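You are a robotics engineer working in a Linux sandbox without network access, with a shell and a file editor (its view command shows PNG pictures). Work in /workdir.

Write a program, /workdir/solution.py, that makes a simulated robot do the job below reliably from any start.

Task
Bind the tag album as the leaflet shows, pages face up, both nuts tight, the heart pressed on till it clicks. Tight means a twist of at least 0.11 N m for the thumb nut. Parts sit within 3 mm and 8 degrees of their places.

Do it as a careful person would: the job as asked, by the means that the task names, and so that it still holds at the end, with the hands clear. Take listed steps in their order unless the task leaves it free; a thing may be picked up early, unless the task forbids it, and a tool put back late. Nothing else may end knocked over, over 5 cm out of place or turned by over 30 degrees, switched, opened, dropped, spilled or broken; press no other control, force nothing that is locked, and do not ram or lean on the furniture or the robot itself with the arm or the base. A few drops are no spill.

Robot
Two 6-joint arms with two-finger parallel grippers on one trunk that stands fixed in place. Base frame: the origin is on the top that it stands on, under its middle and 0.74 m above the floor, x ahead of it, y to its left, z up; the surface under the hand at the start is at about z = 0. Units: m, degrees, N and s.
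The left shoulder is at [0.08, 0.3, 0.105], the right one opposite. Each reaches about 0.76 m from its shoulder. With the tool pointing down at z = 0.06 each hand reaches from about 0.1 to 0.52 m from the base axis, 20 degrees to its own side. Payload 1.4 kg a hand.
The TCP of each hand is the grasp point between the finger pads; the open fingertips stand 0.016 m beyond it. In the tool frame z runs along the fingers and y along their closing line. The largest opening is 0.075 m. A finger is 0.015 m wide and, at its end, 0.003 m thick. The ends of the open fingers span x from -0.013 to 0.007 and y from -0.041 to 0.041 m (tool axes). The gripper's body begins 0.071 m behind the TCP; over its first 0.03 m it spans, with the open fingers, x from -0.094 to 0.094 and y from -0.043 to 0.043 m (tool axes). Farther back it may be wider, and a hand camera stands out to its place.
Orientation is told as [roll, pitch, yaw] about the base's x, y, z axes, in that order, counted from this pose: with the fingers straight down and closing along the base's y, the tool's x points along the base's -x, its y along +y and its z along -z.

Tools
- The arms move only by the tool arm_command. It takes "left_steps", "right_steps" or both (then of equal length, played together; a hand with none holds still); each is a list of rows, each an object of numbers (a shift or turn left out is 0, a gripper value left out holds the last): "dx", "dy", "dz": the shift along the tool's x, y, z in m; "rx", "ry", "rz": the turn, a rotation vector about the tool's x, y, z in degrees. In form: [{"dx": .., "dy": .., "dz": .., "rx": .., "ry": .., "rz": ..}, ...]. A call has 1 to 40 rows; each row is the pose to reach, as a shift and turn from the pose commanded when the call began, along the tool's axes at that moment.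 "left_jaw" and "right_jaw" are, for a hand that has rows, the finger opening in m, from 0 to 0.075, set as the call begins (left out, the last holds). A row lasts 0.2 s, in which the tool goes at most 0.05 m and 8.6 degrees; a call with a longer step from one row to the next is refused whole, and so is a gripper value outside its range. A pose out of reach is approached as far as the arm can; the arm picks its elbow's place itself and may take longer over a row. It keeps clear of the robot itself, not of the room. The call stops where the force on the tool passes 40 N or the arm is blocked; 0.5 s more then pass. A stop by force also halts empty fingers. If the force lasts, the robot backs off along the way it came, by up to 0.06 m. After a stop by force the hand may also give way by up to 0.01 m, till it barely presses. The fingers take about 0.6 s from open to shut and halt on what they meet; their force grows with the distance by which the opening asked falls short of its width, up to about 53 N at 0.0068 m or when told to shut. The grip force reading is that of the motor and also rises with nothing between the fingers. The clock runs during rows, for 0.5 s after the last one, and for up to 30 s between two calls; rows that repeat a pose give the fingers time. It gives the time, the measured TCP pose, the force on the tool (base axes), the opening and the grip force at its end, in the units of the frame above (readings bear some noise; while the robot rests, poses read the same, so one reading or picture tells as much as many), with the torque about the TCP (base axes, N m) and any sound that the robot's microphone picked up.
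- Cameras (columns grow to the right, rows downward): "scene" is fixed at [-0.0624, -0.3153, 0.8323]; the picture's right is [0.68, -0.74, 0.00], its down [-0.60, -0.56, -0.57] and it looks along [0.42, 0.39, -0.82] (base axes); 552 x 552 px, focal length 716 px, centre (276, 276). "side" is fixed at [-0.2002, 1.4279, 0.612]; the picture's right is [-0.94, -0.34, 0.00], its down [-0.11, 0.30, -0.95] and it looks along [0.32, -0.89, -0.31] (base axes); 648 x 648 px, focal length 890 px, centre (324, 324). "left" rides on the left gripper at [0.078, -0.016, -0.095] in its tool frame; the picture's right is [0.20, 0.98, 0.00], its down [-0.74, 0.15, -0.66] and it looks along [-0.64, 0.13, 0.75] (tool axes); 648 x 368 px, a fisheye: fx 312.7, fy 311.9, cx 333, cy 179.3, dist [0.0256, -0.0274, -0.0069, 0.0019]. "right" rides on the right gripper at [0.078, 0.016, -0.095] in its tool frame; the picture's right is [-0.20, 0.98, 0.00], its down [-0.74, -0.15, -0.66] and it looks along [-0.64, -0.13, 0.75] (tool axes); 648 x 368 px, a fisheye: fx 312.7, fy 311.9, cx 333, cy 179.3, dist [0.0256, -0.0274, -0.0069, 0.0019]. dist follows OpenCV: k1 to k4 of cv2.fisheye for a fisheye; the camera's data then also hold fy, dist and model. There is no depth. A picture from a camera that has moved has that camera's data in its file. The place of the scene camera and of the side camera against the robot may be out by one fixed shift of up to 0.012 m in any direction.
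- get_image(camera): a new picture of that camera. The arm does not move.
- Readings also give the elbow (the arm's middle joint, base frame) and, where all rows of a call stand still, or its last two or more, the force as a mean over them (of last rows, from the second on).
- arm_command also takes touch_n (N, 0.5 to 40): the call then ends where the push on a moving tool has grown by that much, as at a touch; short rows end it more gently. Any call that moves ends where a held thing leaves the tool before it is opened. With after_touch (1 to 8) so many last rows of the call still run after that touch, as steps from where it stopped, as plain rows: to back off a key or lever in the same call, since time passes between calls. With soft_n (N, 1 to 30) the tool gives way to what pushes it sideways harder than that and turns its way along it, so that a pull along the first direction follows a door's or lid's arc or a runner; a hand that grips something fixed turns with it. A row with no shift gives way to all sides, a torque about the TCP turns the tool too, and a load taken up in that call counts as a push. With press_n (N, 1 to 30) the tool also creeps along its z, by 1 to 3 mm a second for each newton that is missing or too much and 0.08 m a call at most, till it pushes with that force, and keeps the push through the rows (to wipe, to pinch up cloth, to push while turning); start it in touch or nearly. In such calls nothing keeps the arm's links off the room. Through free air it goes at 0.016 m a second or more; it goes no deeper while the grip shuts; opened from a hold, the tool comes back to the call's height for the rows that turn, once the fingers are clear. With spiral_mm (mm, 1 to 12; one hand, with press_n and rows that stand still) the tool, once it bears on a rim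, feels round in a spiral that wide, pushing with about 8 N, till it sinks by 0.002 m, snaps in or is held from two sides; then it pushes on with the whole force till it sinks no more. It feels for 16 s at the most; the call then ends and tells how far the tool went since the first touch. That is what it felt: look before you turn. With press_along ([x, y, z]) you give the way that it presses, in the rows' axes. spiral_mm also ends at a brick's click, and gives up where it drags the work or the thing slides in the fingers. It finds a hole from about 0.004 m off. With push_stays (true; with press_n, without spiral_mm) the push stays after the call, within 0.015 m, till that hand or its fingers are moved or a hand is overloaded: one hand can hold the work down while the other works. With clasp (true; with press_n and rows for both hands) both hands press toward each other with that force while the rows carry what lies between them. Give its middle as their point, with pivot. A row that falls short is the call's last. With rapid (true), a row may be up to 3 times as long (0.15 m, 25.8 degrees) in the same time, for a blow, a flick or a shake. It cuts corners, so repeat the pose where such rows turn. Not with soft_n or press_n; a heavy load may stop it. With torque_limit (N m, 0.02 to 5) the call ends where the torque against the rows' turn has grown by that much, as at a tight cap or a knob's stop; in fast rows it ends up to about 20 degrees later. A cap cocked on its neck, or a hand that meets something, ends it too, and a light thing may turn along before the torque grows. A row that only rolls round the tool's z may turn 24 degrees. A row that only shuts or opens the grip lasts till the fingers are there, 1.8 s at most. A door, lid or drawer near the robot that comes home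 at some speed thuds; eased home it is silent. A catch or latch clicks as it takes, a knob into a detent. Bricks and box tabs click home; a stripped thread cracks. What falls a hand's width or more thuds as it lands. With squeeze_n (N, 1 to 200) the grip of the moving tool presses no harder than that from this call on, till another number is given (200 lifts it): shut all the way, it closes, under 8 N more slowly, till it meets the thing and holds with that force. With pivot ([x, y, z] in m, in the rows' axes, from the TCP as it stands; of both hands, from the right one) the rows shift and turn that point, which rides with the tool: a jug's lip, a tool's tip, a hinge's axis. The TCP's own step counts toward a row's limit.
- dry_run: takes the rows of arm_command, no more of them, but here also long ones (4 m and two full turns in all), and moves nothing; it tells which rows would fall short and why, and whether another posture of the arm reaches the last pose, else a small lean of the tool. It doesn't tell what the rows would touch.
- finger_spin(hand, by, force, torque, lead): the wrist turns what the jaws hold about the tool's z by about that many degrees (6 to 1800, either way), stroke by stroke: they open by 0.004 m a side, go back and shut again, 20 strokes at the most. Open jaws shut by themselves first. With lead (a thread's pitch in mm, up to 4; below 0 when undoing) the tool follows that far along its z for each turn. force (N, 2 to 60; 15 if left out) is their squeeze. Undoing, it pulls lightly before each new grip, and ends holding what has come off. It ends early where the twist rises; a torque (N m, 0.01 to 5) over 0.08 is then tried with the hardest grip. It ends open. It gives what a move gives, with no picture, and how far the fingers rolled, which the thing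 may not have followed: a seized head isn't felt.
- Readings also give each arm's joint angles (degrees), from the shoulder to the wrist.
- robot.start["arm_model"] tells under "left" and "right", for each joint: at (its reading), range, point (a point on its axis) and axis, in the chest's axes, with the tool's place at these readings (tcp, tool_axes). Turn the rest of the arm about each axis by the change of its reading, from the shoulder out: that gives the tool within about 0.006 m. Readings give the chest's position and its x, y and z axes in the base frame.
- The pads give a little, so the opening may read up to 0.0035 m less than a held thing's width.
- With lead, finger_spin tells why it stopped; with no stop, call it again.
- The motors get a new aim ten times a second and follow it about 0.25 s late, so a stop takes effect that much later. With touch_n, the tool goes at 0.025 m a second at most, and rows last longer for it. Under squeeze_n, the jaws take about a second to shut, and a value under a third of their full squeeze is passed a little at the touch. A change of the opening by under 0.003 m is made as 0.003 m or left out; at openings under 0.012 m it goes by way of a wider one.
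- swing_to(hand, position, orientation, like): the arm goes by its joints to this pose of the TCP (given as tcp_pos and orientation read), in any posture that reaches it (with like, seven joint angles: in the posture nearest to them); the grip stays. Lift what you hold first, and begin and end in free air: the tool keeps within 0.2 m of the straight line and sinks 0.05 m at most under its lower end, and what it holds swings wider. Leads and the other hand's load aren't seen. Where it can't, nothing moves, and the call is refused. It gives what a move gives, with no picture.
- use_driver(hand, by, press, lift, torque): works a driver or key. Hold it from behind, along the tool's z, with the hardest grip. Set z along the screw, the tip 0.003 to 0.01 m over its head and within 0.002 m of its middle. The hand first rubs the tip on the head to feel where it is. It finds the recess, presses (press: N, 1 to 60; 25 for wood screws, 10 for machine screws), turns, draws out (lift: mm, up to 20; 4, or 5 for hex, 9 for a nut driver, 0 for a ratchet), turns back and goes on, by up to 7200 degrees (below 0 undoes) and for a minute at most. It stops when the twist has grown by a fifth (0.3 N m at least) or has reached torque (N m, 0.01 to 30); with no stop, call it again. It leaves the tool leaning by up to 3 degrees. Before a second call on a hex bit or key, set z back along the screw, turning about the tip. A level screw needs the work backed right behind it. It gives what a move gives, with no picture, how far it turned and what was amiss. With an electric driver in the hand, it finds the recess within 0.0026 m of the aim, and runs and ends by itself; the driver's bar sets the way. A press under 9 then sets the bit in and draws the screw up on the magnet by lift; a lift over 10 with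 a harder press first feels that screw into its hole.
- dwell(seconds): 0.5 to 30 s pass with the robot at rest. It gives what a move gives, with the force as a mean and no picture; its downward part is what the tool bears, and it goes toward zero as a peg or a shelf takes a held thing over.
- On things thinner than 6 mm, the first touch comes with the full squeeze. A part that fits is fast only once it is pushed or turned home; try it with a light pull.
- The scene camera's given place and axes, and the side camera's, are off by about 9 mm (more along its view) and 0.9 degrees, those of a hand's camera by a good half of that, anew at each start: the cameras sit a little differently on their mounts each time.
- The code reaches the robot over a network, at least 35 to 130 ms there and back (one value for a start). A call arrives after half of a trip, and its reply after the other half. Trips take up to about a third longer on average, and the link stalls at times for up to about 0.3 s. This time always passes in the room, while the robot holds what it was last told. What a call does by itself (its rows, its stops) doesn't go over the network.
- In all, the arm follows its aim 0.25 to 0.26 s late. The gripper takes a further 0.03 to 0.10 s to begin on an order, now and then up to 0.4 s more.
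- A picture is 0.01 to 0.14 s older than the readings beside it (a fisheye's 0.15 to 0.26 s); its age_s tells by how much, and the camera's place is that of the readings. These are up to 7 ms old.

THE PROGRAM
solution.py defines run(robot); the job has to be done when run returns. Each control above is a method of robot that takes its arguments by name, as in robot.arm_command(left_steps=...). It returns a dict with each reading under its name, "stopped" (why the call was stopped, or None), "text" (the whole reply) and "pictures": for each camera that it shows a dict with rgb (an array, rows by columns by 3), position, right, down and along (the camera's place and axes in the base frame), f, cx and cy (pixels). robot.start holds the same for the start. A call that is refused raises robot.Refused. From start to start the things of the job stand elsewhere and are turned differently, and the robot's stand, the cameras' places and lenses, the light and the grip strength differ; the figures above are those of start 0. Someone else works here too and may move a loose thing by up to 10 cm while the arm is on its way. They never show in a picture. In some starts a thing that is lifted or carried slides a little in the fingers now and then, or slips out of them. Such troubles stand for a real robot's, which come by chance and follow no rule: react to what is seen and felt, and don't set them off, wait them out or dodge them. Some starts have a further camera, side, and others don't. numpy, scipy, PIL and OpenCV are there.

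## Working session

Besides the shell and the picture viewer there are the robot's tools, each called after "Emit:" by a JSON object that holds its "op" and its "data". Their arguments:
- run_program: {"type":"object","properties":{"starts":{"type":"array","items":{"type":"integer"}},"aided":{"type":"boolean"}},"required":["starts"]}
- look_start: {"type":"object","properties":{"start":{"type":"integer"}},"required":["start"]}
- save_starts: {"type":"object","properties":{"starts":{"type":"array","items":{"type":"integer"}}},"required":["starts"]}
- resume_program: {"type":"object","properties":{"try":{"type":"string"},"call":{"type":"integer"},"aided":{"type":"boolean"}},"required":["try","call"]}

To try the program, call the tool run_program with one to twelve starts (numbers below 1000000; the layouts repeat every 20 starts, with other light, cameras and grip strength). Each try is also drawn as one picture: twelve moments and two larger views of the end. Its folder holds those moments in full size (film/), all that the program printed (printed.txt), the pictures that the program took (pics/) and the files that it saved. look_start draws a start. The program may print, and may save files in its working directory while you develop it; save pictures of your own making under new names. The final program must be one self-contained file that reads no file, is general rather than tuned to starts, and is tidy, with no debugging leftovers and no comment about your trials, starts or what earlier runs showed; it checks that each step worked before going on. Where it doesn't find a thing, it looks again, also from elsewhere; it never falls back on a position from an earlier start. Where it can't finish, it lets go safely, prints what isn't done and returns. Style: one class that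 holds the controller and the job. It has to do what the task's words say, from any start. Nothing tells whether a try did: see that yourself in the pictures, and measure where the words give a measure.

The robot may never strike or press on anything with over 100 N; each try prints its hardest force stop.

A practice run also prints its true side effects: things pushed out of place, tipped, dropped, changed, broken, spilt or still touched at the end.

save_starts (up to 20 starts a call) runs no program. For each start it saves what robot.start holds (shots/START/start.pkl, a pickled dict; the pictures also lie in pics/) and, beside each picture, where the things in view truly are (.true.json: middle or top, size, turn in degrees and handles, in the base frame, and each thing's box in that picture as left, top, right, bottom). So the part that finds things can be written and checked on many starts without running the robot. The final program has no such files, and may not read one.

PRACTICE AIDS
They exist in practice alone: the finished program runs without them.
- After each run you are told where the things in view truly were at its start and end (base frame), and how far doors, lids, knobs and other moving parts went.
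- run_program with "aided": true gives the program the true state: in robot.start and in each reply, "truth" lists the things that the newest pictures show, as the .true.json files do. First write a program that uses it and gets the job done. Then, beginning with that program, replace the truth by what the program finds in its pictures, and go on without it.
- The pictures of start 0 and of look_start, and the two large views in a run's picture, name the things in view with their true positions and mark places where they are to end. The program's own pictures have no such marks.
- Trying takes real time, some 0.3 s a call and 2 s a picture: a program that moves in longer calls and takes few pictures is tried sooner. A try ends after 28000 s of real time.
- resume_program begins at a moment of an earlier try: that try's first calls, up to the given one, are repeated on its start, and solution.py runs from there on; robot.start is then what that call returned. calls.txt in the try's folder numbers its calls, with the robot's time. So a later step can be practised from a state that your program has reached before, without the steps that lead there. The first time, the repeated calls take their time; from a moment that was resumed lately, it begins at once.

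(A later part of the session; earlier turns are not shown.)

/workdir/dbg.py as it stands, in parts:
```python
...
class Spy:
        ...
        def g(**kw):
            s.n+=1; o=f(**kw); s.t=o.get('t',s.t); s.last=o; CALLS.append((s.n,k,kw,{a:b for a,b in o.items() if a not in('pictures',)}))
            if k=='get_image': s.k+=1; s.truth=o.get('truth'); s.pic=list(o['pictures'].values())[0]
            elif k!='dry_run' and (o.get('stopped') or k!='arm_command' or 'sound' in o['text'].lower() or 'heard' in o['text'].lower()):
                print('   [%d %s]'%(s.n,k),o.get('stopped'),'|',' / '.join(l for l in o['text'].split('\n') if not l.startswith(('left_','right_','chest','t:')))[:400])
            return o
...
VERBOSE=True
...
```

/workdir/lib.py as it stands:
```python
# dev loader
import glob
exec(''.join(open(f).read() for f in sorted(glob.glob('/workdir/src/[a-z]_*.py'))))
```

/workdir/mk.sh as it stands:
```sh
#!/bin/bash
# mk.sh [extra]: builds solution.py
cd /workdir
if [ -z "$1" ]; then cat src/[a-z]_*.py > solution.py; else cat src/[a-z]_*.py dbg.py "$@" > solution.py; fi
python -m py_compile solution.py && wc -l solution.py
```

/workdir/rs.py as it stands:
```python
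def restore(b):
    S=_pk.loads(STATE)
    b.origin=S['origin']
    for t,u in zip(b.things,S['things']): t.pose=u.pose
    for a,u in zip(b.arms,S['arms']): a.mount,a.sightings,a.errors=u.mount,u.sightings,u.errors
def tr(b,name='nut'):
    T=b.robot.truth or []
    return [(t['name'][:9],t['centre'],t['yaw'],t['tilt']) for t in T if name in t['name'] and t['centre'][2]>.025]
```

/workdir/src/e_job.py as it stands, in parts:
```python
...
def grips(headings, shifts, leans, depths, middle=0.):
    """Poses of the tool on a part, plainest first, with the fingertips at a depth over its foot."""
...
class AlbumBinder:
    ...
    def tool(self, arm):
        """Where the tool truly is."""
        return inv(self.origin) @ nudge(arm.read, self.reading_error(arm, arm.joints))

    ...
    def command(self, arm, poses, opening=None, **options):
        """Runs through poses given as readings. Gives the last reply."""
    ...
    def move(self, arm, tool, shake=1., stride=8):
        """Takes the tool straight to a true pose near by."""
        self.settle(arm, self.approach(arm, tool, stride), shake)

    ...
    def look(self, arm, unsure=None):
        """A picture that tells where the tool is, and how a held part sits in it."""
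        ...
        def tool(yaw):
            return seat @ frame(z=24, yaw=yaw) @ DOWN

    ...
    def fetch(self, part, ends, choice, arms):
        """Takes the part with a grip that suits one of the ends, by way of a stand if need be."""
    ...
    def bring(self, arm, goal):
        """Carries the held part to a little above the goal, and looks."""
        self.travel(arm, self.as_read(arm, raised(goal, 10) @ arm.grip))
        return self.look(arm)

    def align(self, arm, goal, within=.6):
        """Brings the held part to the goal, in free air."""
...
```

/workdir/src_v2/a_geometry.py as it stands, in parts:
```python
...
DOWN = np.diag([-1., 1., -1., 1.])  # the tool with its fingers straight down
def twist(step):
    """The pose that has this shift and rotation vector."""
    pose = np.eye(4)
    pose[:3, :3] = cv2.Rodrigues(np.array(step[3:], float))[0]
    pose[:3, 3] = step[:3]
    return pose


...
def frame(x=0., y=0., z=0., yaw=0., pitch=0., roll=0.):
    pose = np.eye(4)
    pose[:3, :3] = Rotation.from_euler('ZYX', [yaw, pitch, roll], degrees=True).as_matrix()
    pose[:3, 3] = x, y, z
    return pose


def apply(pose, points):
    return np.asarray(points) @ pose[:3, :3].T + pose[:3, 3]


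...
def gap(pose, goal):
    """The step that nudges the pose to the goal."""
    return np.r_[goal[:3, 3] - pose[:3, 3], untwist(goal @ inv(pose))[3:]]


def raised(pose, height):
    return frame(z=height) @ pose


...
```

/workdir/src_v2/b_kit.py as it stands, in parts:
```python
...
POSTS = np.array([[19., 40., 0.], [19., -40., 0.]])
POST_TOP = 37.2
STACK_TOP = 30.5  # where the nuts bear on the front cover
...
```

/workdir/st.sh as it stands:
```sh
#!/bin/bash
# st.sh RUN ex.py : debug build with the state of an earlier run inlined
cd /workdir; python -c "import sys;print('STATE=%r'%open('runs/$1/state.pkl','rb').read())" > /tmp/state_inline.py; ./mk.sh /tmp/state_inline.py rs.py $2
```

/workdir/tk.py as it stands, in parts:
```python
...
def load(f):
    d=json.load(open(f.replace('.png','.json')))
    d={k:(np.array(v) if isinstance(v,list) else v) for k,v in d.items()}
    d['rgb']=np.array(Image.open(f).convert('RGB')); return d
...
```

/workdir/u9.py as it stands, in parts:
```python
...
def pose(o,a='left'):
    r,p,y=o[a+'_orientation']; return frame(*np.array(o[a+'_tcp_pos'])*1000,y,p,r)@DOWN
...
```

Emit:
{"op": "run_program", "data": {"starts": [1,4,8], "aided": true}}

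```text
start 1: the program ran to its end; ended at 1218 s after 453 calls; force stops 0; side effects: none; picture: runs/031_start1/film.png
truly, at the start (base frame, m): spine strip middle [0.257, 0.005, 0.021], turned 0.0 degrees; album page middle [0.327, 0.32, 0.022], turned -90.0 degrees; spine strip middle [0.257, -0.041, 0.021], turned 0.0 degrees; album page middle [0.227, 0.32, 0.022], turned -90.0 degrees; spine strip middle [0.257, -0.087, 0.021], turned 0.0 degrees; album page middle [0.422, 0.32, 0.022], turned -90.0 degrees; spine strip middle [0.257, -0.133, 0.021], turned 0.0 degrees; album front cover middle [0.417, -0.075, 0.023], turned -90.0 degrees; thumb nut middle [0.349, 0.005, 0.017], turned -72.0 degrees; thumb nut middle [0.432, 0.22, 0.017], turned -85.0 degrees; heart brad middle [0.363, 0.215, 0.018], turned 8.0 degrees; folded teal t-shirt middle [0.282, -0.284, 0.03], turned -89.0 degrees; folded teal t-shirt middle [0.288, -0.279, 0.01], turned -91.0 degrees; album kit board middle [0.322, 0.12, 0.01], turned -90.0 degrees; album back cover middle [0.287, 0.12, 0.029], turned -90.0 degrees; album leaflet middle [0.595, 0.162, 0.133], turned -90.0 degrees
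truly, at the end (base frame, m): spine strip middle [0.306, 0.12, 0.015], turned -90.0 degrees; album page middle [0.287, 0.12, 0.021], turned -90.0 degrees; spine strip middle [0.306, 0.12, 0.022], turned -90.0 degrees; album page middle [0.287, 0.12, 0.028], turned -91.0 degrees; spine strip middle [0.306, 0.12, 0.029], turned -91.0 degrees; album page middle [0.287, 0.121, 0.035], turned -91.0 degrees; spine strip middle [0.306, 0.119, 0.036], turned -90.0 degrees; album front cover middle [0.287, 0.12, 0.043], turned -91.0 degrees; thumb nut middle [0.306, 0.08, 0.047], turned -47.0 degrees; thumb nut middle [0.306, 0.16, 0.047], turned -74.0 degrees; heart brad middle [0.279, 0.089, 0.049], turned -91.0 degrees; folded teal t-shirt middle [0.282, -0.284, 0.03], turned -89.0 degrees; yellow t-shirt middle [0.314, 0.533, 0.037], its own corners (two of the hem, then the upper outer ends) [[0.328, 0.484, 0.005], [0.268, 0.502, 0.006], [0.227, 0.531, 0.005], [0.327, 0.568, 0.006]], the middle of its top edge [0.268, 0.515, 0.051], 18% lying open; folded teal t-shirt middle [0.288, -0.279, 0.01], turned -91.0 degrees; t-shirt basket middle [0.302, 0.53, 0.033], turned 0.0 degrees; album back cover middle [0.287, 0.12, 0.029], turned -90.0 degrees
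rip left grip [ 0.  14.  17.7] [-90.   0.   0.]
  held: opening 15.2 grip [ 0.13 13.7  17.86] [-89.96  -0.45   0.21]
== blue page call 83 t 214
TAKE 85 blue page left grip [  0. -20.  15.] [-90.   0.   0.]
  held: opening 55.4 grip [  0.06 -20.38  15.28] [-90.08  -0.11   0.15]
== spine strip call 105 t 264
TAKE 107 spine strip left grip [-0.    2.91 18.47] [-90. -12.   0.]
  held: opening 15.2 grip [ 0.23  3.   17.55] [-89.85 -11.87  -0.1 ]
== pink page call 135 t 333
TAKE 137 pink page left grip [  0. -20.  15.] [-90.   0.   0.]
  held: opening 55.4 grip [ -0.03 -19.4   14.49] [-89.64   0.07   0.43]
== spine strip call 165 t 399
TAKE 167 spine strip left grip [-0.    5.69 18.47] [-90. -24.  -0.]
  held: opening 15.2 grip [ 0.35  4.53 18.67] [-89.24 -23.99  -0.9 ]
== front cover call 189 t 456
TAKE 192 front cover left grip [-0.   25.69 15.77] [-90. -24.  -0.]
  held: opening 55.1 grip [ 0.04 25.7  15.84] [-90.43 -24.03   0.32]
PRESS 214 front cover (np.float64(1.1134610274245418), np.float64(2.3146499410684953))
  after (np.float64(0.762477301815486), np.float64(-0.3823450055978981))
== thumb nut call 228 t 545
TAKE 233 thumb nut left grip [ 0.  0. 20.] [-120.    0.    0.]
  held: opening 19.1 grip [ 0.17  0.36 20.38] [-119.9     0.15    0.15]
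  stroke 254 left 31 z 36.4 twist 0.07
  stroke 262 left 31 z 35.6 twist 0.03
  stroke 268 left 31 z 35.8 twist 0.05
  stroke 276 left 31 z 34.4 twist 0.07
  stroke 282 left 31 z 34.4 twist 0.04
  stroke 290 left 31 z 33.7 twist 0.07
  stroke 296 left 31 z 32.7 twist 0.03
  stroke 302 left 31 z 31.5 twist 0.07
  stroke 308 left 31 z 31.5 twist 0.32
  stroke 318 left 31 z 30.8 twist 0.40
== thumb nut call 322 t 834
TAKE 331 thumb nut left grip [ 0.  0. 20.] [-150.    0.    0.]
  held: opening 19.1 grip [ 0.29  0.14 19.66] [-150.      0.07   -0.08]
  stroke 350 left 31 z 36.1 twist 0.12
  stroke 360 left 31 z 35.4 twist 0.08
  stroke 366 left 31 z 34.8 twist 0.05
  stroke 374 left 31 z 34.1 twist 0.01
  stroke 380 left 31 z 34.0 twist 0.01
  stroke 390 left 31 z 33.3 twist 0.01
  stroke 398 left 31 z 32.4 twist 0.03
  stroke 404 left 31 z 32.1 twist 0.06
  stroke 414 left 31 z 31.0 twist 0.38
  stroke 420 left 31 z 30.5 twist 0.29
== heart call 422 t 1136
TAKE 424 heart left grip [ 5.  0. 19.] [0. 0. 0.]
  held: opening 27.1 grip [ 4.17 -0.07 18.89] [-0.06  0.13  0.31]
   [448 arm_command] None | left joints allow a turn about the tool's z of: [160.0, -80.0] / heard: snap
The album is bound.
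cpu 62.255493321 t 1218.1

start 4: the program ran to its end; ended at 1414 s after 570 calls; force stops 0; side effects: none; picture: runs/031_start4/film.png
truly, at the start (base frame, m): spine strip middle [0.207, 0.005, 0.021], turned 0.0 degrees; album page middle [0.277, 0.32, 0.022], turned -90.0 degrees; spine strip middle [0.207, -0.041, 0.021], turned 0.0 degrees; album page middle [0.177, 0.32, 0.022], turned -90.0 degrees; spine strip middle [0.207, -0.087, 0.021], turned 0.0 degrees; album page middle [0.372, 0.32, 0.022], turned -90.0 degrees; spine strip middle [0.207, -0.133, 0.021], turned 0.0 degrees; album front cover middle [0.367, -0.075, 0.023], turned -90.0 degrees; thumb nut middle [0.336, 0.147, 0.017], turned 89.0 degrees; thumb nut middle [0.311, 0.101, 0.017], turned 81.0 degrees; heart brad middle [0.409, 0.044, 0.018], turned 2.0 degrees; folded teal t-shirt middle [0.232, -0.284, 0.03], turned -89.0 degrees; folded teal t-shirt middle [0.238, -0.279, 0.01], turned -91.0 degrees; album leaflet middle [0.549, 0.112, 0.133], turned -89.0 degrees; album kit board middle [0.272, 0.12, 0.01], turned -90.0 degrees; album back cover middle [0.237, 0.12, 0.029], turned -90.0 degrees
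truly, at the end (base frame, m): spine strip middle [0.256, 0.12, 0.015], turned -90.0 degrees; album page middle [0.237, 0.121, 0.021], turned -90.0 degrees; spine strip middle [0.256, 0.12, 0.022], turned -90.0 degrees; album page middle [0.237, 0.12, 0.028], turned -90.0 degrees; spine strip middle [0.256, 0.12, 0.029], turned 90.0 degrees; album page middle [0.237, 0.121, 0.035], turned -90.0 degrees; spine strip middle [0.256, 0.12, 0.036], turned 90.0 degrees; album front cover middle [0.237, 0.12, 0.043], turned -90.0 degrees; thumb nut middle [0.256, 0.08, 0.047], turned 60.0 degrees; thumb nut middle [0.256, 0.16, 0.047], turned 121.0 degrees; heart brad middle [0.229, 0.089, 0.049], turned -91.0 degrees; folded teal t-shirt middle [0.232, -0.284, 0.03], turned -89.0 degrees; yellow t-shirt middle [0.264, 0.533, 0.037], its own corners (two of the hem, then the upper outer ends) [[0.278, 0.484, 0.005], [0.218, 0.502, 0.006], [0.177, 0.531, 0.005], [0.277, 0.568, 0.006]], the middle of its top edge [0.218, 0.515, 0.051], 18% lying open; folded teal t-shirt middle [0.238, -0.279, 0.01], turned -91.0 degrees; t-shirt basket middle [0.252, 0.53, 0.033], turned 0.0 degrees; album back cover middle [0.237, 0.12, 0.029], turned -90.0 degrees
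.8 grip [  0.08 -44.05  14.39] [-90.05  23.94  -0.23]
LAYBY 175 blue page [  5. 200.   8.] 0.0
TAKE 182 blue page left grip [  0. -20.  15.] [-90.   0.   0.]
  held: opening 55.4 grip [  0.07 -20.19  14.47] [-90.25  -0.11  -0.08]
== spine strip call 204 t 388
TAKE 206 spine strip left grip [ 0.  14.  17.7] [90.  0.  0.]
  held: opening 15.1 grip [-0.59 14.14 18.26] [89.85  0.23 -2.36]
PRESS 230 spine strip (np.float64(0.5234138294881174), np.float64(3.317209772273472))
  after (np.float64(0.20202445773352512), np.float64(0.4190774502538268))
== pink page call 244 t 483
TAKE 246 pink page left grip [  0. -20.  15.] [-90.   0.   0.]
  held: opening 55.6 grip [  0.05 -20.04  15.14] [-90.24   0.11   0.13]
== spine strip call 272 t 546
TAKE 275 spine strip right grip [-0.    2.91 18.47] [-90. -12.   0.]
  held: opening 15.1 grip [-0.29  2.93 18.04] [-90.08 -12.17   0.54]
== front cover call 305 t 624
TAKE 308 front cover left grip [-0.   22.91 15.77] [-90. -12.   0.]
  held: opening 55.4 grip [-0.01 22.43 15.58] [-90.23 -12.22   0.56]
== thumb nut call 336 t 701
TAKE 341 thumb nut left grip [ 0.  0. 20.] [-150.    0.    0.]
  held: opening 19.1 grip [ 0.48  0.28 20.16] [-149.99   -0.27   -0.01]
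  stroke 363 left 31 z 36.2 twist 0.05
  stroke 371 left 31 z 35.8 twist 0.06
  stroke 377 left 31 z 35.2 twist 0.01
  stroke 383 left 31 z 35.0 twist 0.04
  stroke 389 left 31 z 34.4 twist 0.07
  stroke 395 left 31 z 33.8 twist 0.03
  stroke 401 left 31 z 33.0 twist 0.05
  stroke 409 left 31 z 32.3 twist 0.04
  stroke 415 left 31 z 31.8 twist 0.16
  stroke 423 left 31 z 31.0 twist 0.33
  stroke 431 left 31 z 31.1 twist 0.39
== thumb nut call 433 t 1010
TAKE 442 thumb nut left grip [ 0.  0. 20.] [-120.    0.    0.]
  held: opening 19.3 grip [-0.44  0.3  25.94] [-120.21    1.54    1.89]
  stroke 476 left 31 z 35.5 twist 0.05
  stroke 484 left 31 z 35.3 twist 0.04
  stroke 490 left 31 z 34.9 twist 0.02
  stroke 498 left 31 z 33.7 twist 0.03
  stroke 504 left 31 z 33.5 twist 0.01
  stroke 510 left 31 z 32.9 twist 0.06
  stroke 516 left 31 z 31.9 twist 0.06
  stroke 524 left 31 z 31.4 twist 0.02
  stroke 530 left 31 z 30.8 twist 0.37
  stroke 536 left 31 z 30.5 twist 0.42
== heart call 540 t 1327
TAKE 542 heart left grip [-1.14  0.   18.51] [180.  26.   0.]
  held: opening 26.8 grip [-1.51  0.02 18.21] [-179.73   26.26    0.21]
   [564 arm_command] None | left joints allow a turn about the tool's z of: [0.0, -240.0] / heard: snap
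The album is bound.
cpu 72.99394767 t 1413.6

start 8: the program ran to its end; ended at 1165 s after 460 calls; force stops 0; side effects: none; picture: runs/031_start8/film.png
truly, at the start (base frame, m): spine strip middle [0.257, -0.095, 0.021], turned 0.0 degrees; album page middle [0.327, 0.22, 0.022], turned -90.0 degrees; spine strip middle [0.257, -0.141, 0.021], turned 0.0 degrees; album page middle [0.227, 0.22, 0.022], turned -90.0 degrees; spine strip middle [0.257, -0.187, 0.021], turned 0.0 degrees; album page middle [0.422, 0.22, 0.022], turned -90.0 degrees; spine strip middle [0.257, -0.233, 0.021], turned 0.0 degrees; album front cover middle [0.417, -0.175, 0.023], turned -90.0 degrees; thumb nut middle [0.397, -0.006, 0.017], turned -129.0 degrees; thumb nut middle [0.433, -0.08, 0.017], turned -164.0 degrees; heart brad middle [0.454, -0.033, 0.018], turned -125.0 degrees; folded teal t-shirt middle [0.282, -0.384, 0.03], turned -89.0 degrees; yellow t-shirt middle [0.314, 0.433, 0.037], its own corners (two of the hem, then the upper outer ends) [[0.328, 0.384, 0.005], [0.268, 0.402, 0.006], [0.227, 0.431, 0.005], [0.327, 0.468, 0.006]], the middle of its top edge [0.268, 0.415, 0.051], 18% lying open; folded teal t-shirt middle [0.288, -0.379, 0.01], turned -91.0 degrees; t-shirt basket middle [0.302, 0.43, 0.033], turned 0.0 degrees; album kit board middle [0.322, 0.02, 0.01], turned -90.0 degrees
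truly, at the end (base frame, m): spine strip middle [0.351, -0.039, 0.017], turned 86.0 degrees; album page middle [0.333, -0.038, 0.025], turned -94.0 degrees; spine strip middle [0.353, -0.039, 0.024], turned 87.0 degrees; album page middle [0.334, -0.038, 0.032], turned -93.0 degrees; spine strip middle [0.354, -0.039, 0.031], turned 87.0 degrees; album page middle [0.336, -0.038, 0.039], turned -93.0 degrees; spine strip middle [0.354, -0.039, 0.037], turned 87.0 degrees; album front cover middle [0.337, -0.038, 0.047], turned -93.0 degrees; thumb nut middle [0.359, 0.0, 0.048], turned -113.0 degrees; thumb nut middle [0.355, -0.08, 0.054], turned 36.0 degrees; heart brad middle [0.454, -0.033, 0.018], turned -125.0 degrees; folded teal t-shirt middle [0.282, -0.384, 0.03], turned -89.0 degrees; yellow t-shirt middle [0.314, 0.433, 0.037], its own corners (two of the hem, then the upper outer ends) [[0.328, 0.384, 0.005], [0.268, 0.402, 0.006], [0.227, 0.431, 0.005], [0.327, 0.468, 0.006]], the middle of its top edge [0.268, 0.415, 0.051], 18% lying open; folded teal t-shirt middle [0.288, -0.379, 0.01], turned -91.0 degrees; t-shirt basket middle [0.302, 0.43, 0.033], turned 0.0 degrees; album back cover middle [0.335, -0.038, 0.034], turned -93.0 degrees
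]
== front cover call 191 t 488
TAKE 193 front cover right grip [ 0.  0. 15.] [90.  0.  0.]
  held: opening 55.4 grip [ 0.08 -0.22 15.2 ] [90.16 -0.22  0.13]
== thumb nut call 213 t 535
TAKE 222 thumb nut left grip [ 0.  0. 20.] [-150.    0.    0.]
  held: opening 18.9 grip [ 0.28  0.21 21.08] [-149.8    -0.      0.16]
  stroke 243 left 31 z 36.7 twist 0.05
  stroke 251 left 31 z 36.7 twist 0.05
  stroke 257 left 31 z 36.1 twist 0.04
  stroke 265 left 31 z 35.5 twist 0.09
  stroke 273 left 31 z 34.8 twist 0.02
  stroke 281 left 31 z 34.1 twist 0.06
  stroke 289 left 31 z 32.4 twist 0.08
  stroke 297 left 31 z 31.6 twist 0.05
  stroke 303 left 31 z 31.2 twist 0.28
  stroke 311 left 31 z 30.3 twist 0.18
  stroke 317 left 31 z 30.2 twist 0.18
  stroke 325 left 31 z 30.5 twist 0.18
  stroke 331 left 31 z 30.4 twist 0.32
  stroke 339 left 31 z 30.3 twist 0.31
== thumb nut call 341 t 925
TAKE 350 thumb nut right grip [ 0.  0. 20.] [-60.   0.   0.]
Setback: the thumb nut is no longer where it was [352].
  search 356 thumb nut (array([ 42.84, -61.04,   0.  ]), 0)
TAKE 365 thumb nut left grip [ 0.  0. 20.] [-150.    0.    0.]
  held: opening 19.0 grip [ 0.37 -0.26 17.89] [-150.03    0.69   -0.53]
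Setback: the thumb nut does not come to rest over its place [398].
LAYBY 398 thumb nut [ 45. -85.   0.] 0.0
   [400 arm_command] stopped in row 4 (left hand): the force on the tool changed by as much as was asked; the commanded pose now lies on the row's line, as far along as the tool got | left joints allow a turn about the tool's z of: [50.0, -10.0] / stopped in row 4 (left hand): the force on the tool changed by as much as was asked; the commanded pose now lies on the row's line, as far along as the tool got
TAKE 412 thumb nut right grip [ 0.  0. 20.] [-60.   0.   0.]
Setback: the thumb nut is no longer where it was [414].
  search 417 thumb nut (array([  50.84, -152.27,    0.  ]), 0)
TAKE 426 thumb nut right grip [ 0.  0. 20.] [-60.   0.   0.]
Setback: the thumb nut is no longer where it was [428].
  search 432 thumb nut (array([  51.94, -150.81,    0.  ]), 0)
TAKE 441 thumb nut right grip [ 0.  0. 20.] [-60.   0.   0.]
Setback: the thumb nut is no longer where it was [443].
  search 447 thumb nut (array([  52.21, -150.64,    0.  ]), 0)
TAKE 456 thumb nut right grip [ 0.  0. 20.] [-60.   0.   0.]
Setback: the thumb nut is no longer where it was [458].
Stopping: the thumb nut could not be put in its place [458].
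Not in place: thumb nut, heart.
cpu 64.101261677 t 1164.9
```

```bash
cd /workdir; cat al.py show2.py; python al.py 031_start8 360 400 nut
```

```text
# al.py RUN from to : looks with tool and held pose
from devlib import *
import sys,pickle
run=sys.argv[1]; a,z=int(sys.argv[2]),int(sys.argv[3])
C={n:(k,kw,o) for n,k,kw,o in pickle.load(open(f'runs/{run}/calls.pkl','rb'))}
eul=lambda P:Rotation.from_matrix(P[:3,:3]).as_euler('ZYX',degrees=True).round(1)
for e in entries(run):
    if a<=e['n']<=z:
        h=e['held']; o=C[e['n']][2]; p=C[e['n']-1]
        st=p[1].get(e['arm']+'_steps',[{}])[-1]
        print(e['n'],e['arm'][0],'ok' if e['ok'] else 'FAIL','cmd',np.array([st.get(k,0)*1000 for k in('dx','dy','dz')]).round(1),'tool',e['tool'][:3,3].round(1),'d',(e['tool']-e['pred'])[:3,3].round(1),'op %.1f'%e['opening'],
          '' if h is None or e['poses'][h] is None else 'held %d %s %s'%(h,e['poses'][h][:3,3].round(1),eul(e['poses'][h])),
          [(t['centre'],t['tilt']) for t in (o.get('truth') or []) if len(sys.argv)>4 and any(w in t['name'] for w in sys.argv[4:]) and t['centre'][2]>.025])
# show2.py RUN thing_index n n ... : close-ups (raw and overlay) around one thing or the tool
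from devlib import *
import sys
run=sys.argv[1]; ti=int(sys.argv[2]); ns=list(map(int,sys.argv[3:])); E={e['n']:e for e in entries(run)}; o=[]
for n in ns:
    e=E[n]; v=getview(run,e); b=things(e); t=b.things[ti]
    X=apply(t.pose,[0,0,5]) if t.pose is not None else apply(e['tool'],[0,0,14])
    for im,s in ((None,1),(overlay(v.rgb,v,b.known(),3),3)):
        c=crop(v,X,62,372,im,s).copy(); cv2.putText(c,str(n),(5,20),0,.7,(255,0,0),2); o.append(c)
sheet(o,4)
368 l ok cmd [-0.  0.  0.] tool [ 44.6 -60.9  45.6] d [ 0.5  0.2 -0.3] op 36.0  [([0.306, 0.06, 0.047], 0)]
370 l ok cmd [-0.9 -1.4 25.1] tool [ 41.6 -59.1  18.1] d [ 0.5  0.3 -0.3] op 36.0  [([0.306, 0.06, 0.047], 0)]
372 l ok cmd [-0.   1.1 -1.1] tool [ 42.5 -61.   21.3] d [-0.6 -0.4  0.4] op 36.0  [([0.306, 0.06, 0.047], 0)]
374 l ok cmd [ 0.8 -0.2  0.8] tool [ 43.7 -60.4  20.7] d [ 0.2  0.  -0.2] op 36.0  [([0.306, 0.06, 0.047], 0)]
376 l ok cmd [-0.6 -0.6  0.3] tool [ 43.2 -60.8  19.9] d [-0.1  0.2  0.2] op 36.0  [([0.306, 0.06, 0.047], 0)]
379 l ok cmd [  0.   -0.1 -21.1] tool [ 42.6 -60.5  40.8] d [ 0.1 -0.6 -0.3] op 19.0 held 14 [ 42.  -60.4  22.9] [-0.1  0.5 -0.4] [([0.306, 0.06, 0.047], 0), ([0.364, -0.04, 0.039], 1)]
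382 l ok cmd [-2.8 -3.6 18.4] tool [-16.6 -39.8  69.3] d [ 0.9  0.  -0.1] op 19.0 held 14 [-16.2 -39.8  51.4] [ 0.1  0.3 -0. ] [([0.306, 0.06, 0.047], 0), ([0.305, -0.019, 0.067], 1)]
384 l ok cmd [-0.1  0.4  9.8] tool [-15.2 -38.9  55.7] d [ 0.7  0.9 -0.2] op 19.0 held 14 [-14.8 -38.8  37.8] [0.3 0.1 0.4] [([0.306, 0.061, 0.047], 1), ([0.305, -0.019, 0.054], 1)]
386 l ok cmd [ 1.7  0.6 -3.9] tool [-14.6 -37.9  59.6] d [0.9 0.4 0.4] op 19.0 held 14 [-14.2 -37.9  41.7] [-0.  -0.   0.2] [([0.306, 0.061, 0.048], 3), ([0.306, -0.018, 0.057], 3)]
388 l ok cmd [1.7 0.6 0.2] tool [-14.9 -38.6  58.3] d [-0.1 -0.1 -0.1] op 18.9 held 14 [-14.4 -38.6  40.4] [ 0.1 -0.2  0.2] [([0.306, 0.061, 0.048], 2), ([0.305, -0.019, 0.056], 2)]
390 l ok cmd [ 2.   0.7 -1.3] tool [-14.8 -38.4  59.2] d [0.7 0.3 0. ] op 18.9 held 14 [-14.6 -38.4  40.4] [ 0.2 -0.7  0.4] [([0.305, 0.061, 0.048], 2), ([0.305, -0.019, 0.057], 2)]
392 l ok cmd [ 1.1  0.2 -1.1] tool [-14.6 -38.3  59.7] d [ 0.2  0.1 -0.1] op 19.0 held 14 [-14.5 -38.2  40.9] [ 0.2 -0.4  0.5] [([0.305, 0.061, 0.048], 2), ([0.305, -0.019, 0.057], 2)]
394 l ok cmd [ 1.1  0.2 -0.4] tool [-14.4 -38.3  60.5] d [0.3 0.2 0. ] op 19.0 held 14 [-14.4 -38.4  41.7] [ 0.1 -0.2  0.3] [([0.305, 0.061, 0.049], 2), ([0.305, -0.019, 0.058], 2)]
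396 l ok cmd [1.2 0.4 0. ] tool [-14.4 -38.6  60. ] d [ 0.   0.1 -0. ] op 19.0 held 14 [-14.5 -38.6  41.2] [ 0.2 -0.1  0.5] [([0.305, 0.061, 0.049], 2), ([0.305, -0.019, 0.057], 2)]
398 l ok cmd [ 1.   0.3 -0.2] tool [-14.5 -38.5  60.4] d [ 0.4 -0.   0.1] op 19.0 held 14 [-14.5 -38.6  41.6] [ 0.1 -0.2  0.2] [([0.305, 0.061, 0.05], 2), ([0.305, -0.019, 0.058], 2)]
```

View /workdir/runs/031_start8/film.png

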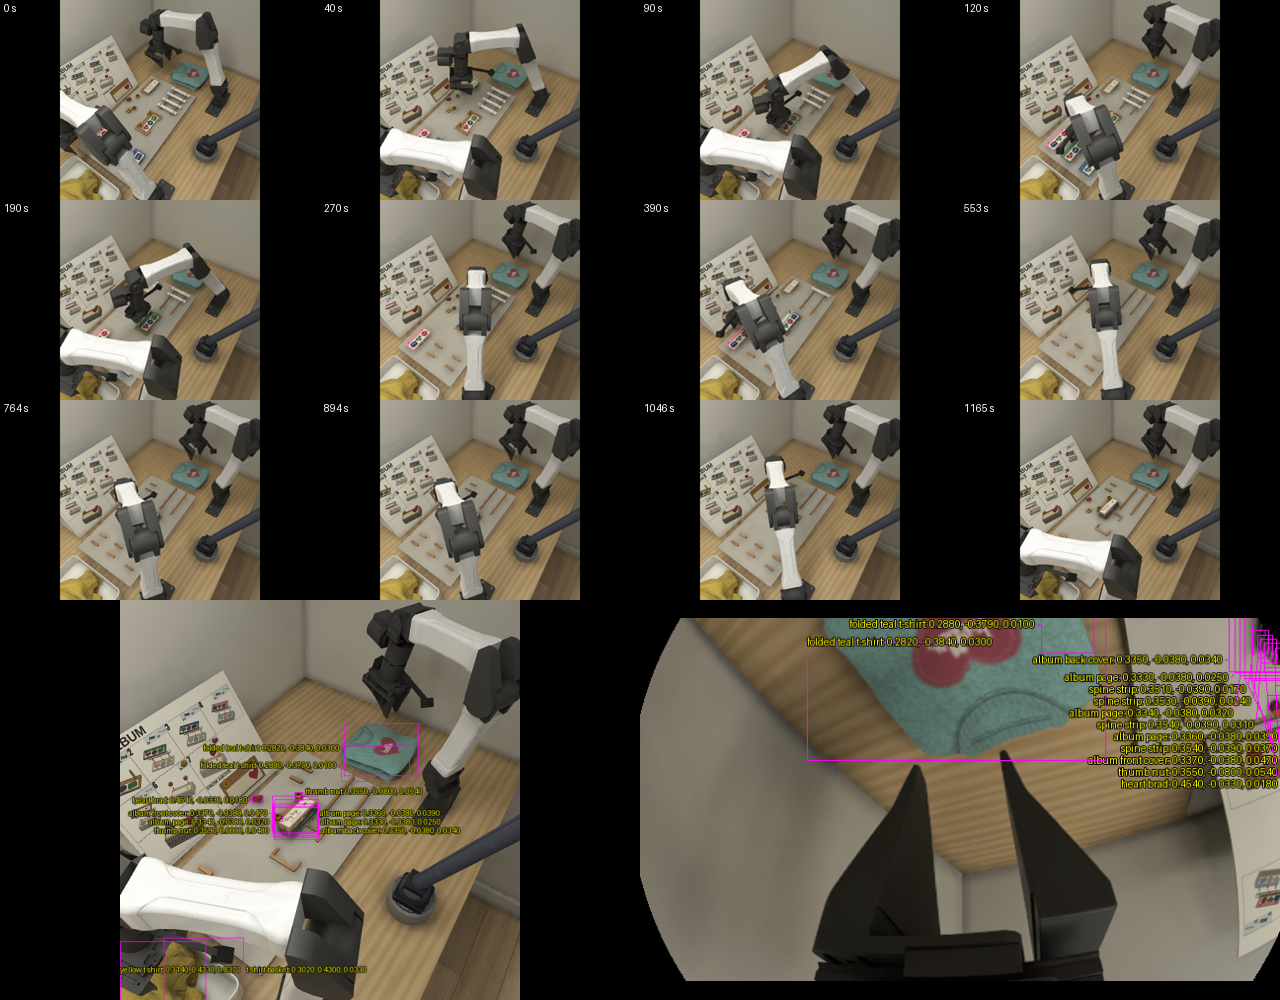

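```bash
cd /workdir; cat devlib.py | head -40; cat > mv.py <<'E'
# mv.py RUN from to: commanded (integrated) vs read pose
from devlib import *
import sys,pickle
run=sys.argv[1]; a,z=int(sys.argv[2]),int(sys.argv[3])
C=pickle.load(open(f'runs/{run}/calls.pkl','rb'))
def rd(o,n): 
    r,p,y=o[n+'_orientation']; return frame(*np.array(o[n+'_tcp_pos'])*1000,y,p,r)@DOWN
cmd={n:None for n in('left','right')}
for n,k,kw,o in C:
    for s in cmd:
        if cmd[s] is None and s+'_tcp_pos' in o and not (k=='arm_command' and s+'_steps' in kw): cmd[s]=rd(o,s)
    if k!='arm_command': continue
    for s in cmd:
        if s+'_steps' in kw and cmd[s] is not None:
            st=kw[s+'_steps'][-1]; before=cmd[s]
            cmd[s]=cmd[s]@twist(np.r_[[st[c]*1000 for c in('dx','dy','dz')],np.radians([st[c] for c in('rx','ry','rz')])])
            if a<=n<=z: g=gap(cmd[s],rd(o,s)); print(n,s[0],len(kw[s+'_steps']),'cmd',cmd[s][:3,3].round(1),'step',(cmd[s]-before)[:3,3].round(1),'read-cmd',g[:3].round(1),np.degrees(g[3:]).round(1),'F',o[s+'_force'],o['stopped'] or '')
            if o['stopped']: cmd[s]=rd(o,s)
E
python mv.py 031_start8 364 398
```

```text
from lib import *
import pickle,json,glob
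from PIL import Image
from tk import load
np.set_printoptions(precision=2,suppress=True,linewidth=200)
exec(open('/workdir/dbg.py').read().split('LOG=[]')[0])
class FakeRobot:
    def __init__(s): s.start=pickle.load(open('/workdir/shots/0/start.pkl','rb'))
def binder(): return AlbumBinder(FakeRobot())
def entries(run):
    L=pickle.load(open(f'/workdir/runs/{run}/log.pkl','rb')); 
    for i,e in enumerate(L): e.setdefault('k',i+1)
    return L
def picfile(run,e):
    return sorted([f for f in glob.glob(f"/workdir/runs/{run}/pics/*.png") if '/000_' not in f],key=lambda f:int(f.split('/')[-1].split('_')[0]))[e['k']]
def getview(run,e):
    p=load(picfile(run,e)); v=make_view(p); v.rgb=p['rgb']; v.pose=e['tool']@e['mount']; hide_hand(v,e['mount'],e['opening']); return v
def things(e):
    b=binder()
    for t,p in zip(b.things,e['poses']): t.pose=p
    return b
def crop(v,X,r=40,out=300,im=None,s=1):
    u,w=np.round(project(v,apply(inv(v.pose),np.array([X],float)))[0]).astype(int)
    im=v.rgb if im is None else im
    P=np.pad(im,((400*s,400*s),(400*s,400*s),(0,0))); u=np.clip(u,-300,900); w=np.clip(w,-300,700)
    return cv2.resize(P[(w-r+400)*s:(w+r+400)*s,(u-r+400)*s:(u+r+400)*s],(out,out),interpolation=cv2.INTER_CUBIC)
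def sheet(ims,cols,f='/workdir/v/a.png'):
    ims=list(ims); ims+=[np.zeros_like(ims[0])]*(-len(ims)%cols)
    Image.fromarray(np.vstack([np.hstack(ims[i:i+cols]) for i in range(0,len(ims),cols)])).save(f)
366 l 40 cmd [362.3 -40.2  55.4] step [  92.7 -430.2 -109.6] read-cmd [0.1 0.4 1.7] [-0.6  0.1 -0.3] F [-0.6, 1.4, -0.6] 
367 l 10 cmd [362.3 -40.2  55.4] step [-0. -0.  0.] read-cmd [ 0.7 -0.5  1.2] [-0.2  0.1 -0. ] F [-0.4, -0.2, 0.6] 
369 l 18 cmd [360.6 -40.2  30.3] step [ -1.7   0.  -25.1] read-cmd [-1.3  0.8 -1. ] [ 0.1  0.2 -0.2] F [-0.6, 0.5, -0.5] 
371 l 14 cmd [361.1 -41.2  31.4] step [ 0.5 -0.9  1.1] read-cmd [-0.3  0.4  0.7] [-0.1  0.1 -0.2] F [0.9, 0.0, -0.9] 
373 l 14 cmd [361.6 -40.6  30.5] step [ 0.5  0.6 -0.9] read-cmd [0.2 0.4 1.3] [-0.1  0.1 -0.1] F [-2.2, 0.4, -0.9] 
375 l 14 cmd [360.8 -40.4  30.3] step [-0.8  0.2 -0.3] read-cmd [ 0.6 -0.4  0.5] [-0.1  0.1 -0.2] F [1.6, -0.4, 1.1] 
377 l 6 cmd [360.8 -40.4  30.3] step [0. 0. 0.] read-cmd [ 0.2  0.4 -0.3] [ 0.1  0.2 -0.2] F [-0.8, 1.4, 0.1] 
378 l 18 cmd [360.9 -39.8  51.3] step [ 0.1  0.6 21. ] read-cmd [-0.1  0.   0.6] [ 0.1  0.2 -0.3] F [-0.5, 0.8, -0.6] 
380 l 40 cmd [300.8 -20.8  99.6] step [-60.1  19.   48.2] read-cmd [-0.4  0.3 -1.7] [ 0.2  0.5 -0.5] F [1.3, -1.8, -0.5] 
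381 l 20 cmd [305.1 -21.5  81.1] step [  4.4  -0.7 -18.5] read-cmd [-0.7  0.3  0.6] [ 0.1  0.3 -0.3] F [-0.6, 0.6, 0.0] 
383 l 15 cmd [304.7 -21.6  71.3] step [-0.4 -0.2 -9.8] read-cmd [ 0.3  0.4 -3. ] [ 0.5  0.3 -0.1] F [0.3, -1.3, 0.7] 
385 l 14 cmd [303.4 -22.7  75.2] step [-1.3 -1.1  3.9] read-cmd [ 1.3  2.1 -3.4] [ 0.8  0.1 -0.1] F [-0.2, 1.4, -1.9] 
387 l 14 cmd [302.1 -23.9  75.1] step [-1.4 -1.2 -0.2] read-cmd [ 2.4  2.7 -4.5] [ 0.9 -0.1  0.1] F [1.2, -0.4, -1.1] 
389 l 14 cmd [300.5 -25.2  76.4] step [-1.5 -1.3  1.4] read-cmd [ 3.4  3.9 -4.9] [ 1.2 -0.4  0.1] F [0.0, 1.2, -2.3] 
391 l 14 cmd [299.9 -26.   77.6] step [-0.6 -0.8  1.2] read-cmd [ 4.   4.8 -5.5] [ 1.5 -0.7  0.4] F [1.3, 1.1, -2.8] 
393 l 14 cmd [299.1 -26.8  78.1] step [-0.8 -0.8  0.5] read-cmd [ 4.7  5.3 -5.2] [ 1.6 -0.7  0.4] F [0.9, -0.3, -1.3] 
395 l 14 cmd [298.2 -27.7  78.2] step [-1.  -0.9  0.1] read-cmd [ 5.5  5.9 -5.7] [ 1.8 -0.5  0.4] F [1.8, 0.6, -1.0] 
397 l 14 cmd [297.4 -28.4  78.5] step [-0.7 -0.7  0.3] read-cmd [ 5.9  6.7 -5.7] [ 1.9 -0.8  0.5] F [1.5, 2.3, -1.5] 
```

```bash
cd /workdir; python - <<'E'
import pickle,numpy as np
from devlib import *
def rd(o,n): 
    r,p,y=o[n+'_orientation']; return frame(*np.array(o[n+'_tcp_pos'])*1000,y,p,r)@DOWN
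Z=[]
for run in ['031_start1','031_start4','031_start8']:
    C=pickle.load(open(f'runs/{run}/calls.pkl','rb')); cmd={'left':None,'right':None}
    for n,k,kw,o in C:
        for s in cmd:
            if cmd[s] is None and s+'_tcp_pos' in o and not (k=='arm_command' and s+'_steps' in kw): cmd[s]=rd(o,s)
            if k=='arm_command' and s+'_steps' in kw and cmd[s] is not None:
                st=kw[s+'_steps'][-1]; b=cmd[s]
                cmd[s]=cmd[s]@twist(np.r_[[st[c]*1000 for c in('dx','dy','dz')],np.radians([st[c] for c in('rx','ry','rz')])])
                if 14<=len(kw[s+'_steps'])<=22 and n<(380 if run[-1]=='8' else 999): Z.append(np.r_[gap(cmd[s],rd(o,s))[:3],(cmd[s]-b)[2,3]])
Z=np.array(Z); print(len(Z),Z.std(0),np.percentile(Z[:,2],[0,1,5,50,95,99,100]))
E
cat > ex11.py <<'E'
def main(b):
    global VERBOSE
    restore(b); VERBOSE=False
    for nut,post,off in zip(sorted(b.nuts,key=lambda n:-n.pose[1,3]),POSTS,((0,2.0),(3.2,0))):
        seat=frame(*apply(b.posts.pose,post)[:2],STACK_TOP)
        arm,_=b.fetch(nut,[seat@frame(yaw=y) for y in (0,90,-90,180)],nut.grips[:12],b.arms[:1])
        hover=frame(*off)@raised(seat,POST_TOP+9-STACK_TOP)
        b.bring(arm,hover); b.align(arm,hover,.5)
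        for d in (2,4,5.5,7,8.5,10,11.5,13,15):
            b.move(arm,raised(hover,-d)@arm.grip,.5,2); b.look(arm)
            print(d,'aim',raised(hover,-d)[:3,3],'est',nut.pose[:3,3],tr(b),tr(b,'front'))
        arm.held=None; b.command(arm,[arm.aim]*4,34); b.move(arm,raised(b.tool(arm),35),.5,12); b.look(arm,nut); print('released',tr(b))
E
./st.sh 014_start0 ex11.py
```

```text
306 [ 1.04  0.58  3.07 18.13] [-2.73 -2.26 -1.48 -0.42  5.28 12.85 27.92]
1443 solution.py
```

Emit:
{"op": "resume_program", "data": {"try": "014_start0", "call": 278, "aided": true}}

```text
start 0: the program ran to its end; ended at 848 s after 78 calls; force stops 0; side effects: none; picture: runs/032_start0/film.png
truly, at the start (base frame, m): spine strip middle [0.307, -0.045, 0.021], turned 0.0 degrees; album page middle [0.377, 0.27, 0.022], turned -90.0 degrees; spine strip middle [0.307, -0.091, 0.021], turned 0.0 degrees; album page middle [0.277, 0.27, 0.022], turned -90.0 degrees; spine strip middle [0.307, -0.137, 0.021], turned 0.0 degrees; album page middle [0.472, 0.27, 0.022], turned -90.0 degrees; spine strip middle [0.307, -0.183, 0.021], turned 0.0 degrees; album front cover middle [0.467, -0.125, 0.023], turned -90.0 degrees; thumb nut middle [0.415, -0.004, 0.017], turned -146.0 degrees; thumb nut middle [0.505, 0.083, 0.017], turned 89.0 degrees; heart brad middle [0.417, 0.07, 0.018], turned 41.0 degrees; folded teal t-shirt middle [0.332, -0.334, 0.03], turned -89.0 degrees; folded teal t-shirt middle [0.338, -0.329, 0.01], turned -91.0 degrees; yellow t-shirt middle [0.364, 0.483, 0.037], its own corners (two of the hem, then the upper outer ends) [[0.378, 0.434, 0.005], [0.318, 0.452, 0.006], [0.277, 0.481, 0.005], [0.377, 0.518, 0.006]], the middle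 of its top edge [0.318, 0.465, 0.051], 18% lying open; t-shirt basket middle [0.352, 0.48, 0.033], turned 0.0 degrees; album kit board middle [0.372, 0.07, 0.01], turned -90.0 degrees
truly, at the end (base frame, m): spine strip middle [0.357, 0.07, 0.015], turned -90.0 degrees; album page middle [0.338, 0.07, 0.021], turned -90.0 degrees; spine strip middle [0.356, 0.07, 0.022], turned -91.0 degrees; album page middle [0.337, 0.071, 0.027], turned -90.0 degrees; album page middle [0.337, 0.071, 0.034], turned -90.0 degrees; spine strip middle [0.357, 0.07, 0.036], turned 90.0 degrees; album front cover middle [0.337, 0.07, 0.042], turned -91.0 degrees; thumb nut middle [0.439, 0.066, 0.017], turned -61.0 degrees; thumb nut middle [0.356, 0.11, 0.053], turned 87.0 degrees; heart brad middle [0.419, 0.074, 0.018], turned 48.0 degrees; album back cover middle [0.337, 0.07, 0.029], turned -90.0 degrees; album kit board middle [0.372, 0.07, 0.01], turned -90.0 degrees; folded teal t-shirt middle [0.332, -0.334, 0.03], turned -89.0 degrees; folded teal t-shirt middle [0.338, -0.329, 0.01], turned -91.0 degrees; album leaflet middle [0.638, 0.053, 0.133], turned -91.0 degrees
[-16.   42.   34.7] est [-16.37  41.06  36.15] [('thumb nut', [0.356, 0.11, 0.053], 87.0, 0)] [('album fro', [0.337, 0.071, 0.042], -91.0, 0)]
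13 aim [-16.   42.   33.2] est [-16.38  41.    36.26] [('thumb nut', [0.356, 0.11, 0.053], 87.0, 0)] [('album fro', [0.337, 0.071, 0.042], -91.0, 1)]
15 aim [-16.   42.   31.2] est [-16.15  40.84  36.25] [('thumb nut', [0.356, 0.11, 0.053], 86.0, 0)] [('album fro', [0.337, 0.071, 0.042], -91.0, 1)]
released [('thumb nut', [0.356, 0.11, 0.053], 86.0, 0)]
TAKE 41 thumb nut left grip [ 0.  0. 20.] [-150.    0.    0.]
  held: opening 19.2 grip [-0.23 -0.17 19.71] [-150.13   -0.08   -0.14]
2 aim [-12.8 -40.   44.2] est [-12.81 -40.34  43.2 ] [('thumb nut', [0.359, 0.031, 0.06], -146.0, 0), ('thumb nut', [0.356, 0.11, 0.053], 86.0, 0)] [('album fro', [0.337, 0.071, 0.042], -91.0, 1)]
4 aim [-12.8 -40.   42.2] est [-13.2  -39.84  40.97] [('thumb nut', [0.359, 0.031, 0.057], -146.0, 0), ('thumb nut', [0.356, 0.11, 0.053], 86.0, 0)] [('album fro', [0.337, 0.071, 0.042], -91.0, 1)]
5.5 aim [-12.8 -40.   40.7] est [-13.19 -40.17  40.94] [('thumb nut', [0.359, 0.031, 0.057], -146.0, 0), ('thumb nut', [0.356, 0.11, 0.053], 86.0, 0)] [('album fro', [0.337, 0.071, 0.042], -91.0, 1)]
7 aim [-12.8 -40.   39.2] est [-11.66 -39.47  39.82] [('thumb nut', [0.361, 0.031, 0.056], -145.0, 0), ('thumb nut', [0.356, 0.11, 0.053], 86.0, 0)] [('album fro', [0.337, 0.071, 0.042], -91.0, 1)]
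8.5 aim [-12.8 -40.   37.7] est [-12.91 -40.46  38.25] [('thumb nut', [0.359, 0.03, 0.055], -146.0, 0), ('thumb nut', [0.356, 0.11, 0.053], 86.0, 0)] [('album fro', [0.337, 0.071, 0.042], -91.0, 1)]
10 aim [-12.8 -40.   36.2] est [-12.55 -39.95  37.83] [('thumb nut', [0.36, 0.031, 0.054], -146.0, 0), ('thumb nut', [0.356, 0.11, 0.053], 86.0, 0)] [('album fro', [0.337, 0.071, 0.042], -91.0, 1)]
11.5 aim [-12.8 -40.   34.7] est [-12.52 -39.88  37.73] [('thumb nut', [0.36, 0.031, 0.054], -145.0, 0), ('thumb nut', [0.356, 0.11, 0.053], 86.0, 0)] [('album fro', [0.337, 0.071, 0.042], -91.0, 1)]
13 aim [-12.8 -40.   33.2] est [-12.29 -40.01  37.81] [('thumb nut', [0.36, 0.031, 0.054], -146.0, 1), ('thumb nut', [0.356, 0.11, 0.053], 87.0, 0)] [('album fro', [0.337, 0.071, 0.042], -91.0, 1)]
15 aim [-12.8 -40.   31.2] est [-11.33 -39.27  39.7 ] [('thumb nut', [0.361, 0.031, 0.054], -145.0, 2), ('thumb nut', [0.356, 0.11, 0.053], 87.0, 0)] [('album fro', [0.337, 0.07, 0.042], -91.0, 1)]
released [('thumb nut', [0.356, 0.11, 0.053], 87.0, 0)]
cpu 12.186318209 t 848.2
```

```bash
cd /workdir; cut -c1-170 runs/032_start0/printed.txt | head -14
```

```text
TAKE 3 thumb nut left grip [ 0.  0. 20.] [90.  0.  0.]
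  held: opening 19.2 grip [ 0.01 -0.96 20.13] [89.93  0.02  0.06]
2 aim [-16.   42.   44.2] est [-15.37  42.29  44.69] [('thumb nut', [0.357, 0.112, 0.06], 89.0, 1)] [('album fro', [0.338, 0.07, 0.042], -90.0, 1)]
4 aim [-16.   42.   42.2] est [-15.96  42.57  41.57] [('thumb nut', [0.356, 0.112, 0.057], 89.0, 1)] [('album fro', [0.338, 0.07, 0.042], -90.0, 1)]
5.5 aim [-16.   42.   40.7] est [-16.41  42.31  40.3 ] [('thumb nut', [0.356, 0.112, 0.056], 89.0, 1)] [('album fro', [0.338, 0.07, 0.042], -90.0, 1)]
7 aim [-16.   42.   39.2] est [-15.91  40.5   38.9 ] [('thumb nut', [0.356, 0.11, 0.055], 87.0, 0)] [('album fro', [0.337, 0.071, 0.042], -90.0, 1)]
8.5 aim [-16.   42.   37.7] est [-16.17  40.98  36.4 ] [('thumb nut', [0.356, 0.11, 0.053], 87.0, 0)] [('album fro', [0.337, 0.071, 0.042], -91.0, 0)]
10 aim [-16.   42.   36.2] est [-16.47  41.08  36.09] [('thumb nut', [0.356, 0.11, 0.053], 87.0, 0)] [('album fro', [0.337, 0.071, 0.042], -91.0, 1)]
11.5 aim [-16.   42.   34.7] est [-16.37  41.06  36.15] [('thumb nut', [0.356, 0.11, 0.053], 87.0, 0)] [('album fro', [0.337, 0.071, 0.042], -91.0, 0)]
13 aim [-16.   42.   33.2] est [-16.38  41.    36.26] [('thumb nut', [0.356, 0.11, 0.053], 87.0, 0)] [('album fro', [0.337, 0.071, 0.042], -91.0, 1)]
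15 aim [-16.   42.   31.2] est [-16.15  40.84  36.25] [('thumb nut', [0.356, 0.11, 0.053], 86.0, 0)] [('album fro', [0.337, 0.071, 0.042], -91.0, 1)]
released [('thumb nut', [0.356, 0.11, 0.053], 86.0, 0)]
TAKE 41 thumb nut left grip [ 0.  0. 20.] [-150.    0.    0.]
  held: opening 19.2 grip [-0.23 -0.17 19.71] [-150.13   -0.08   -0.14]
```

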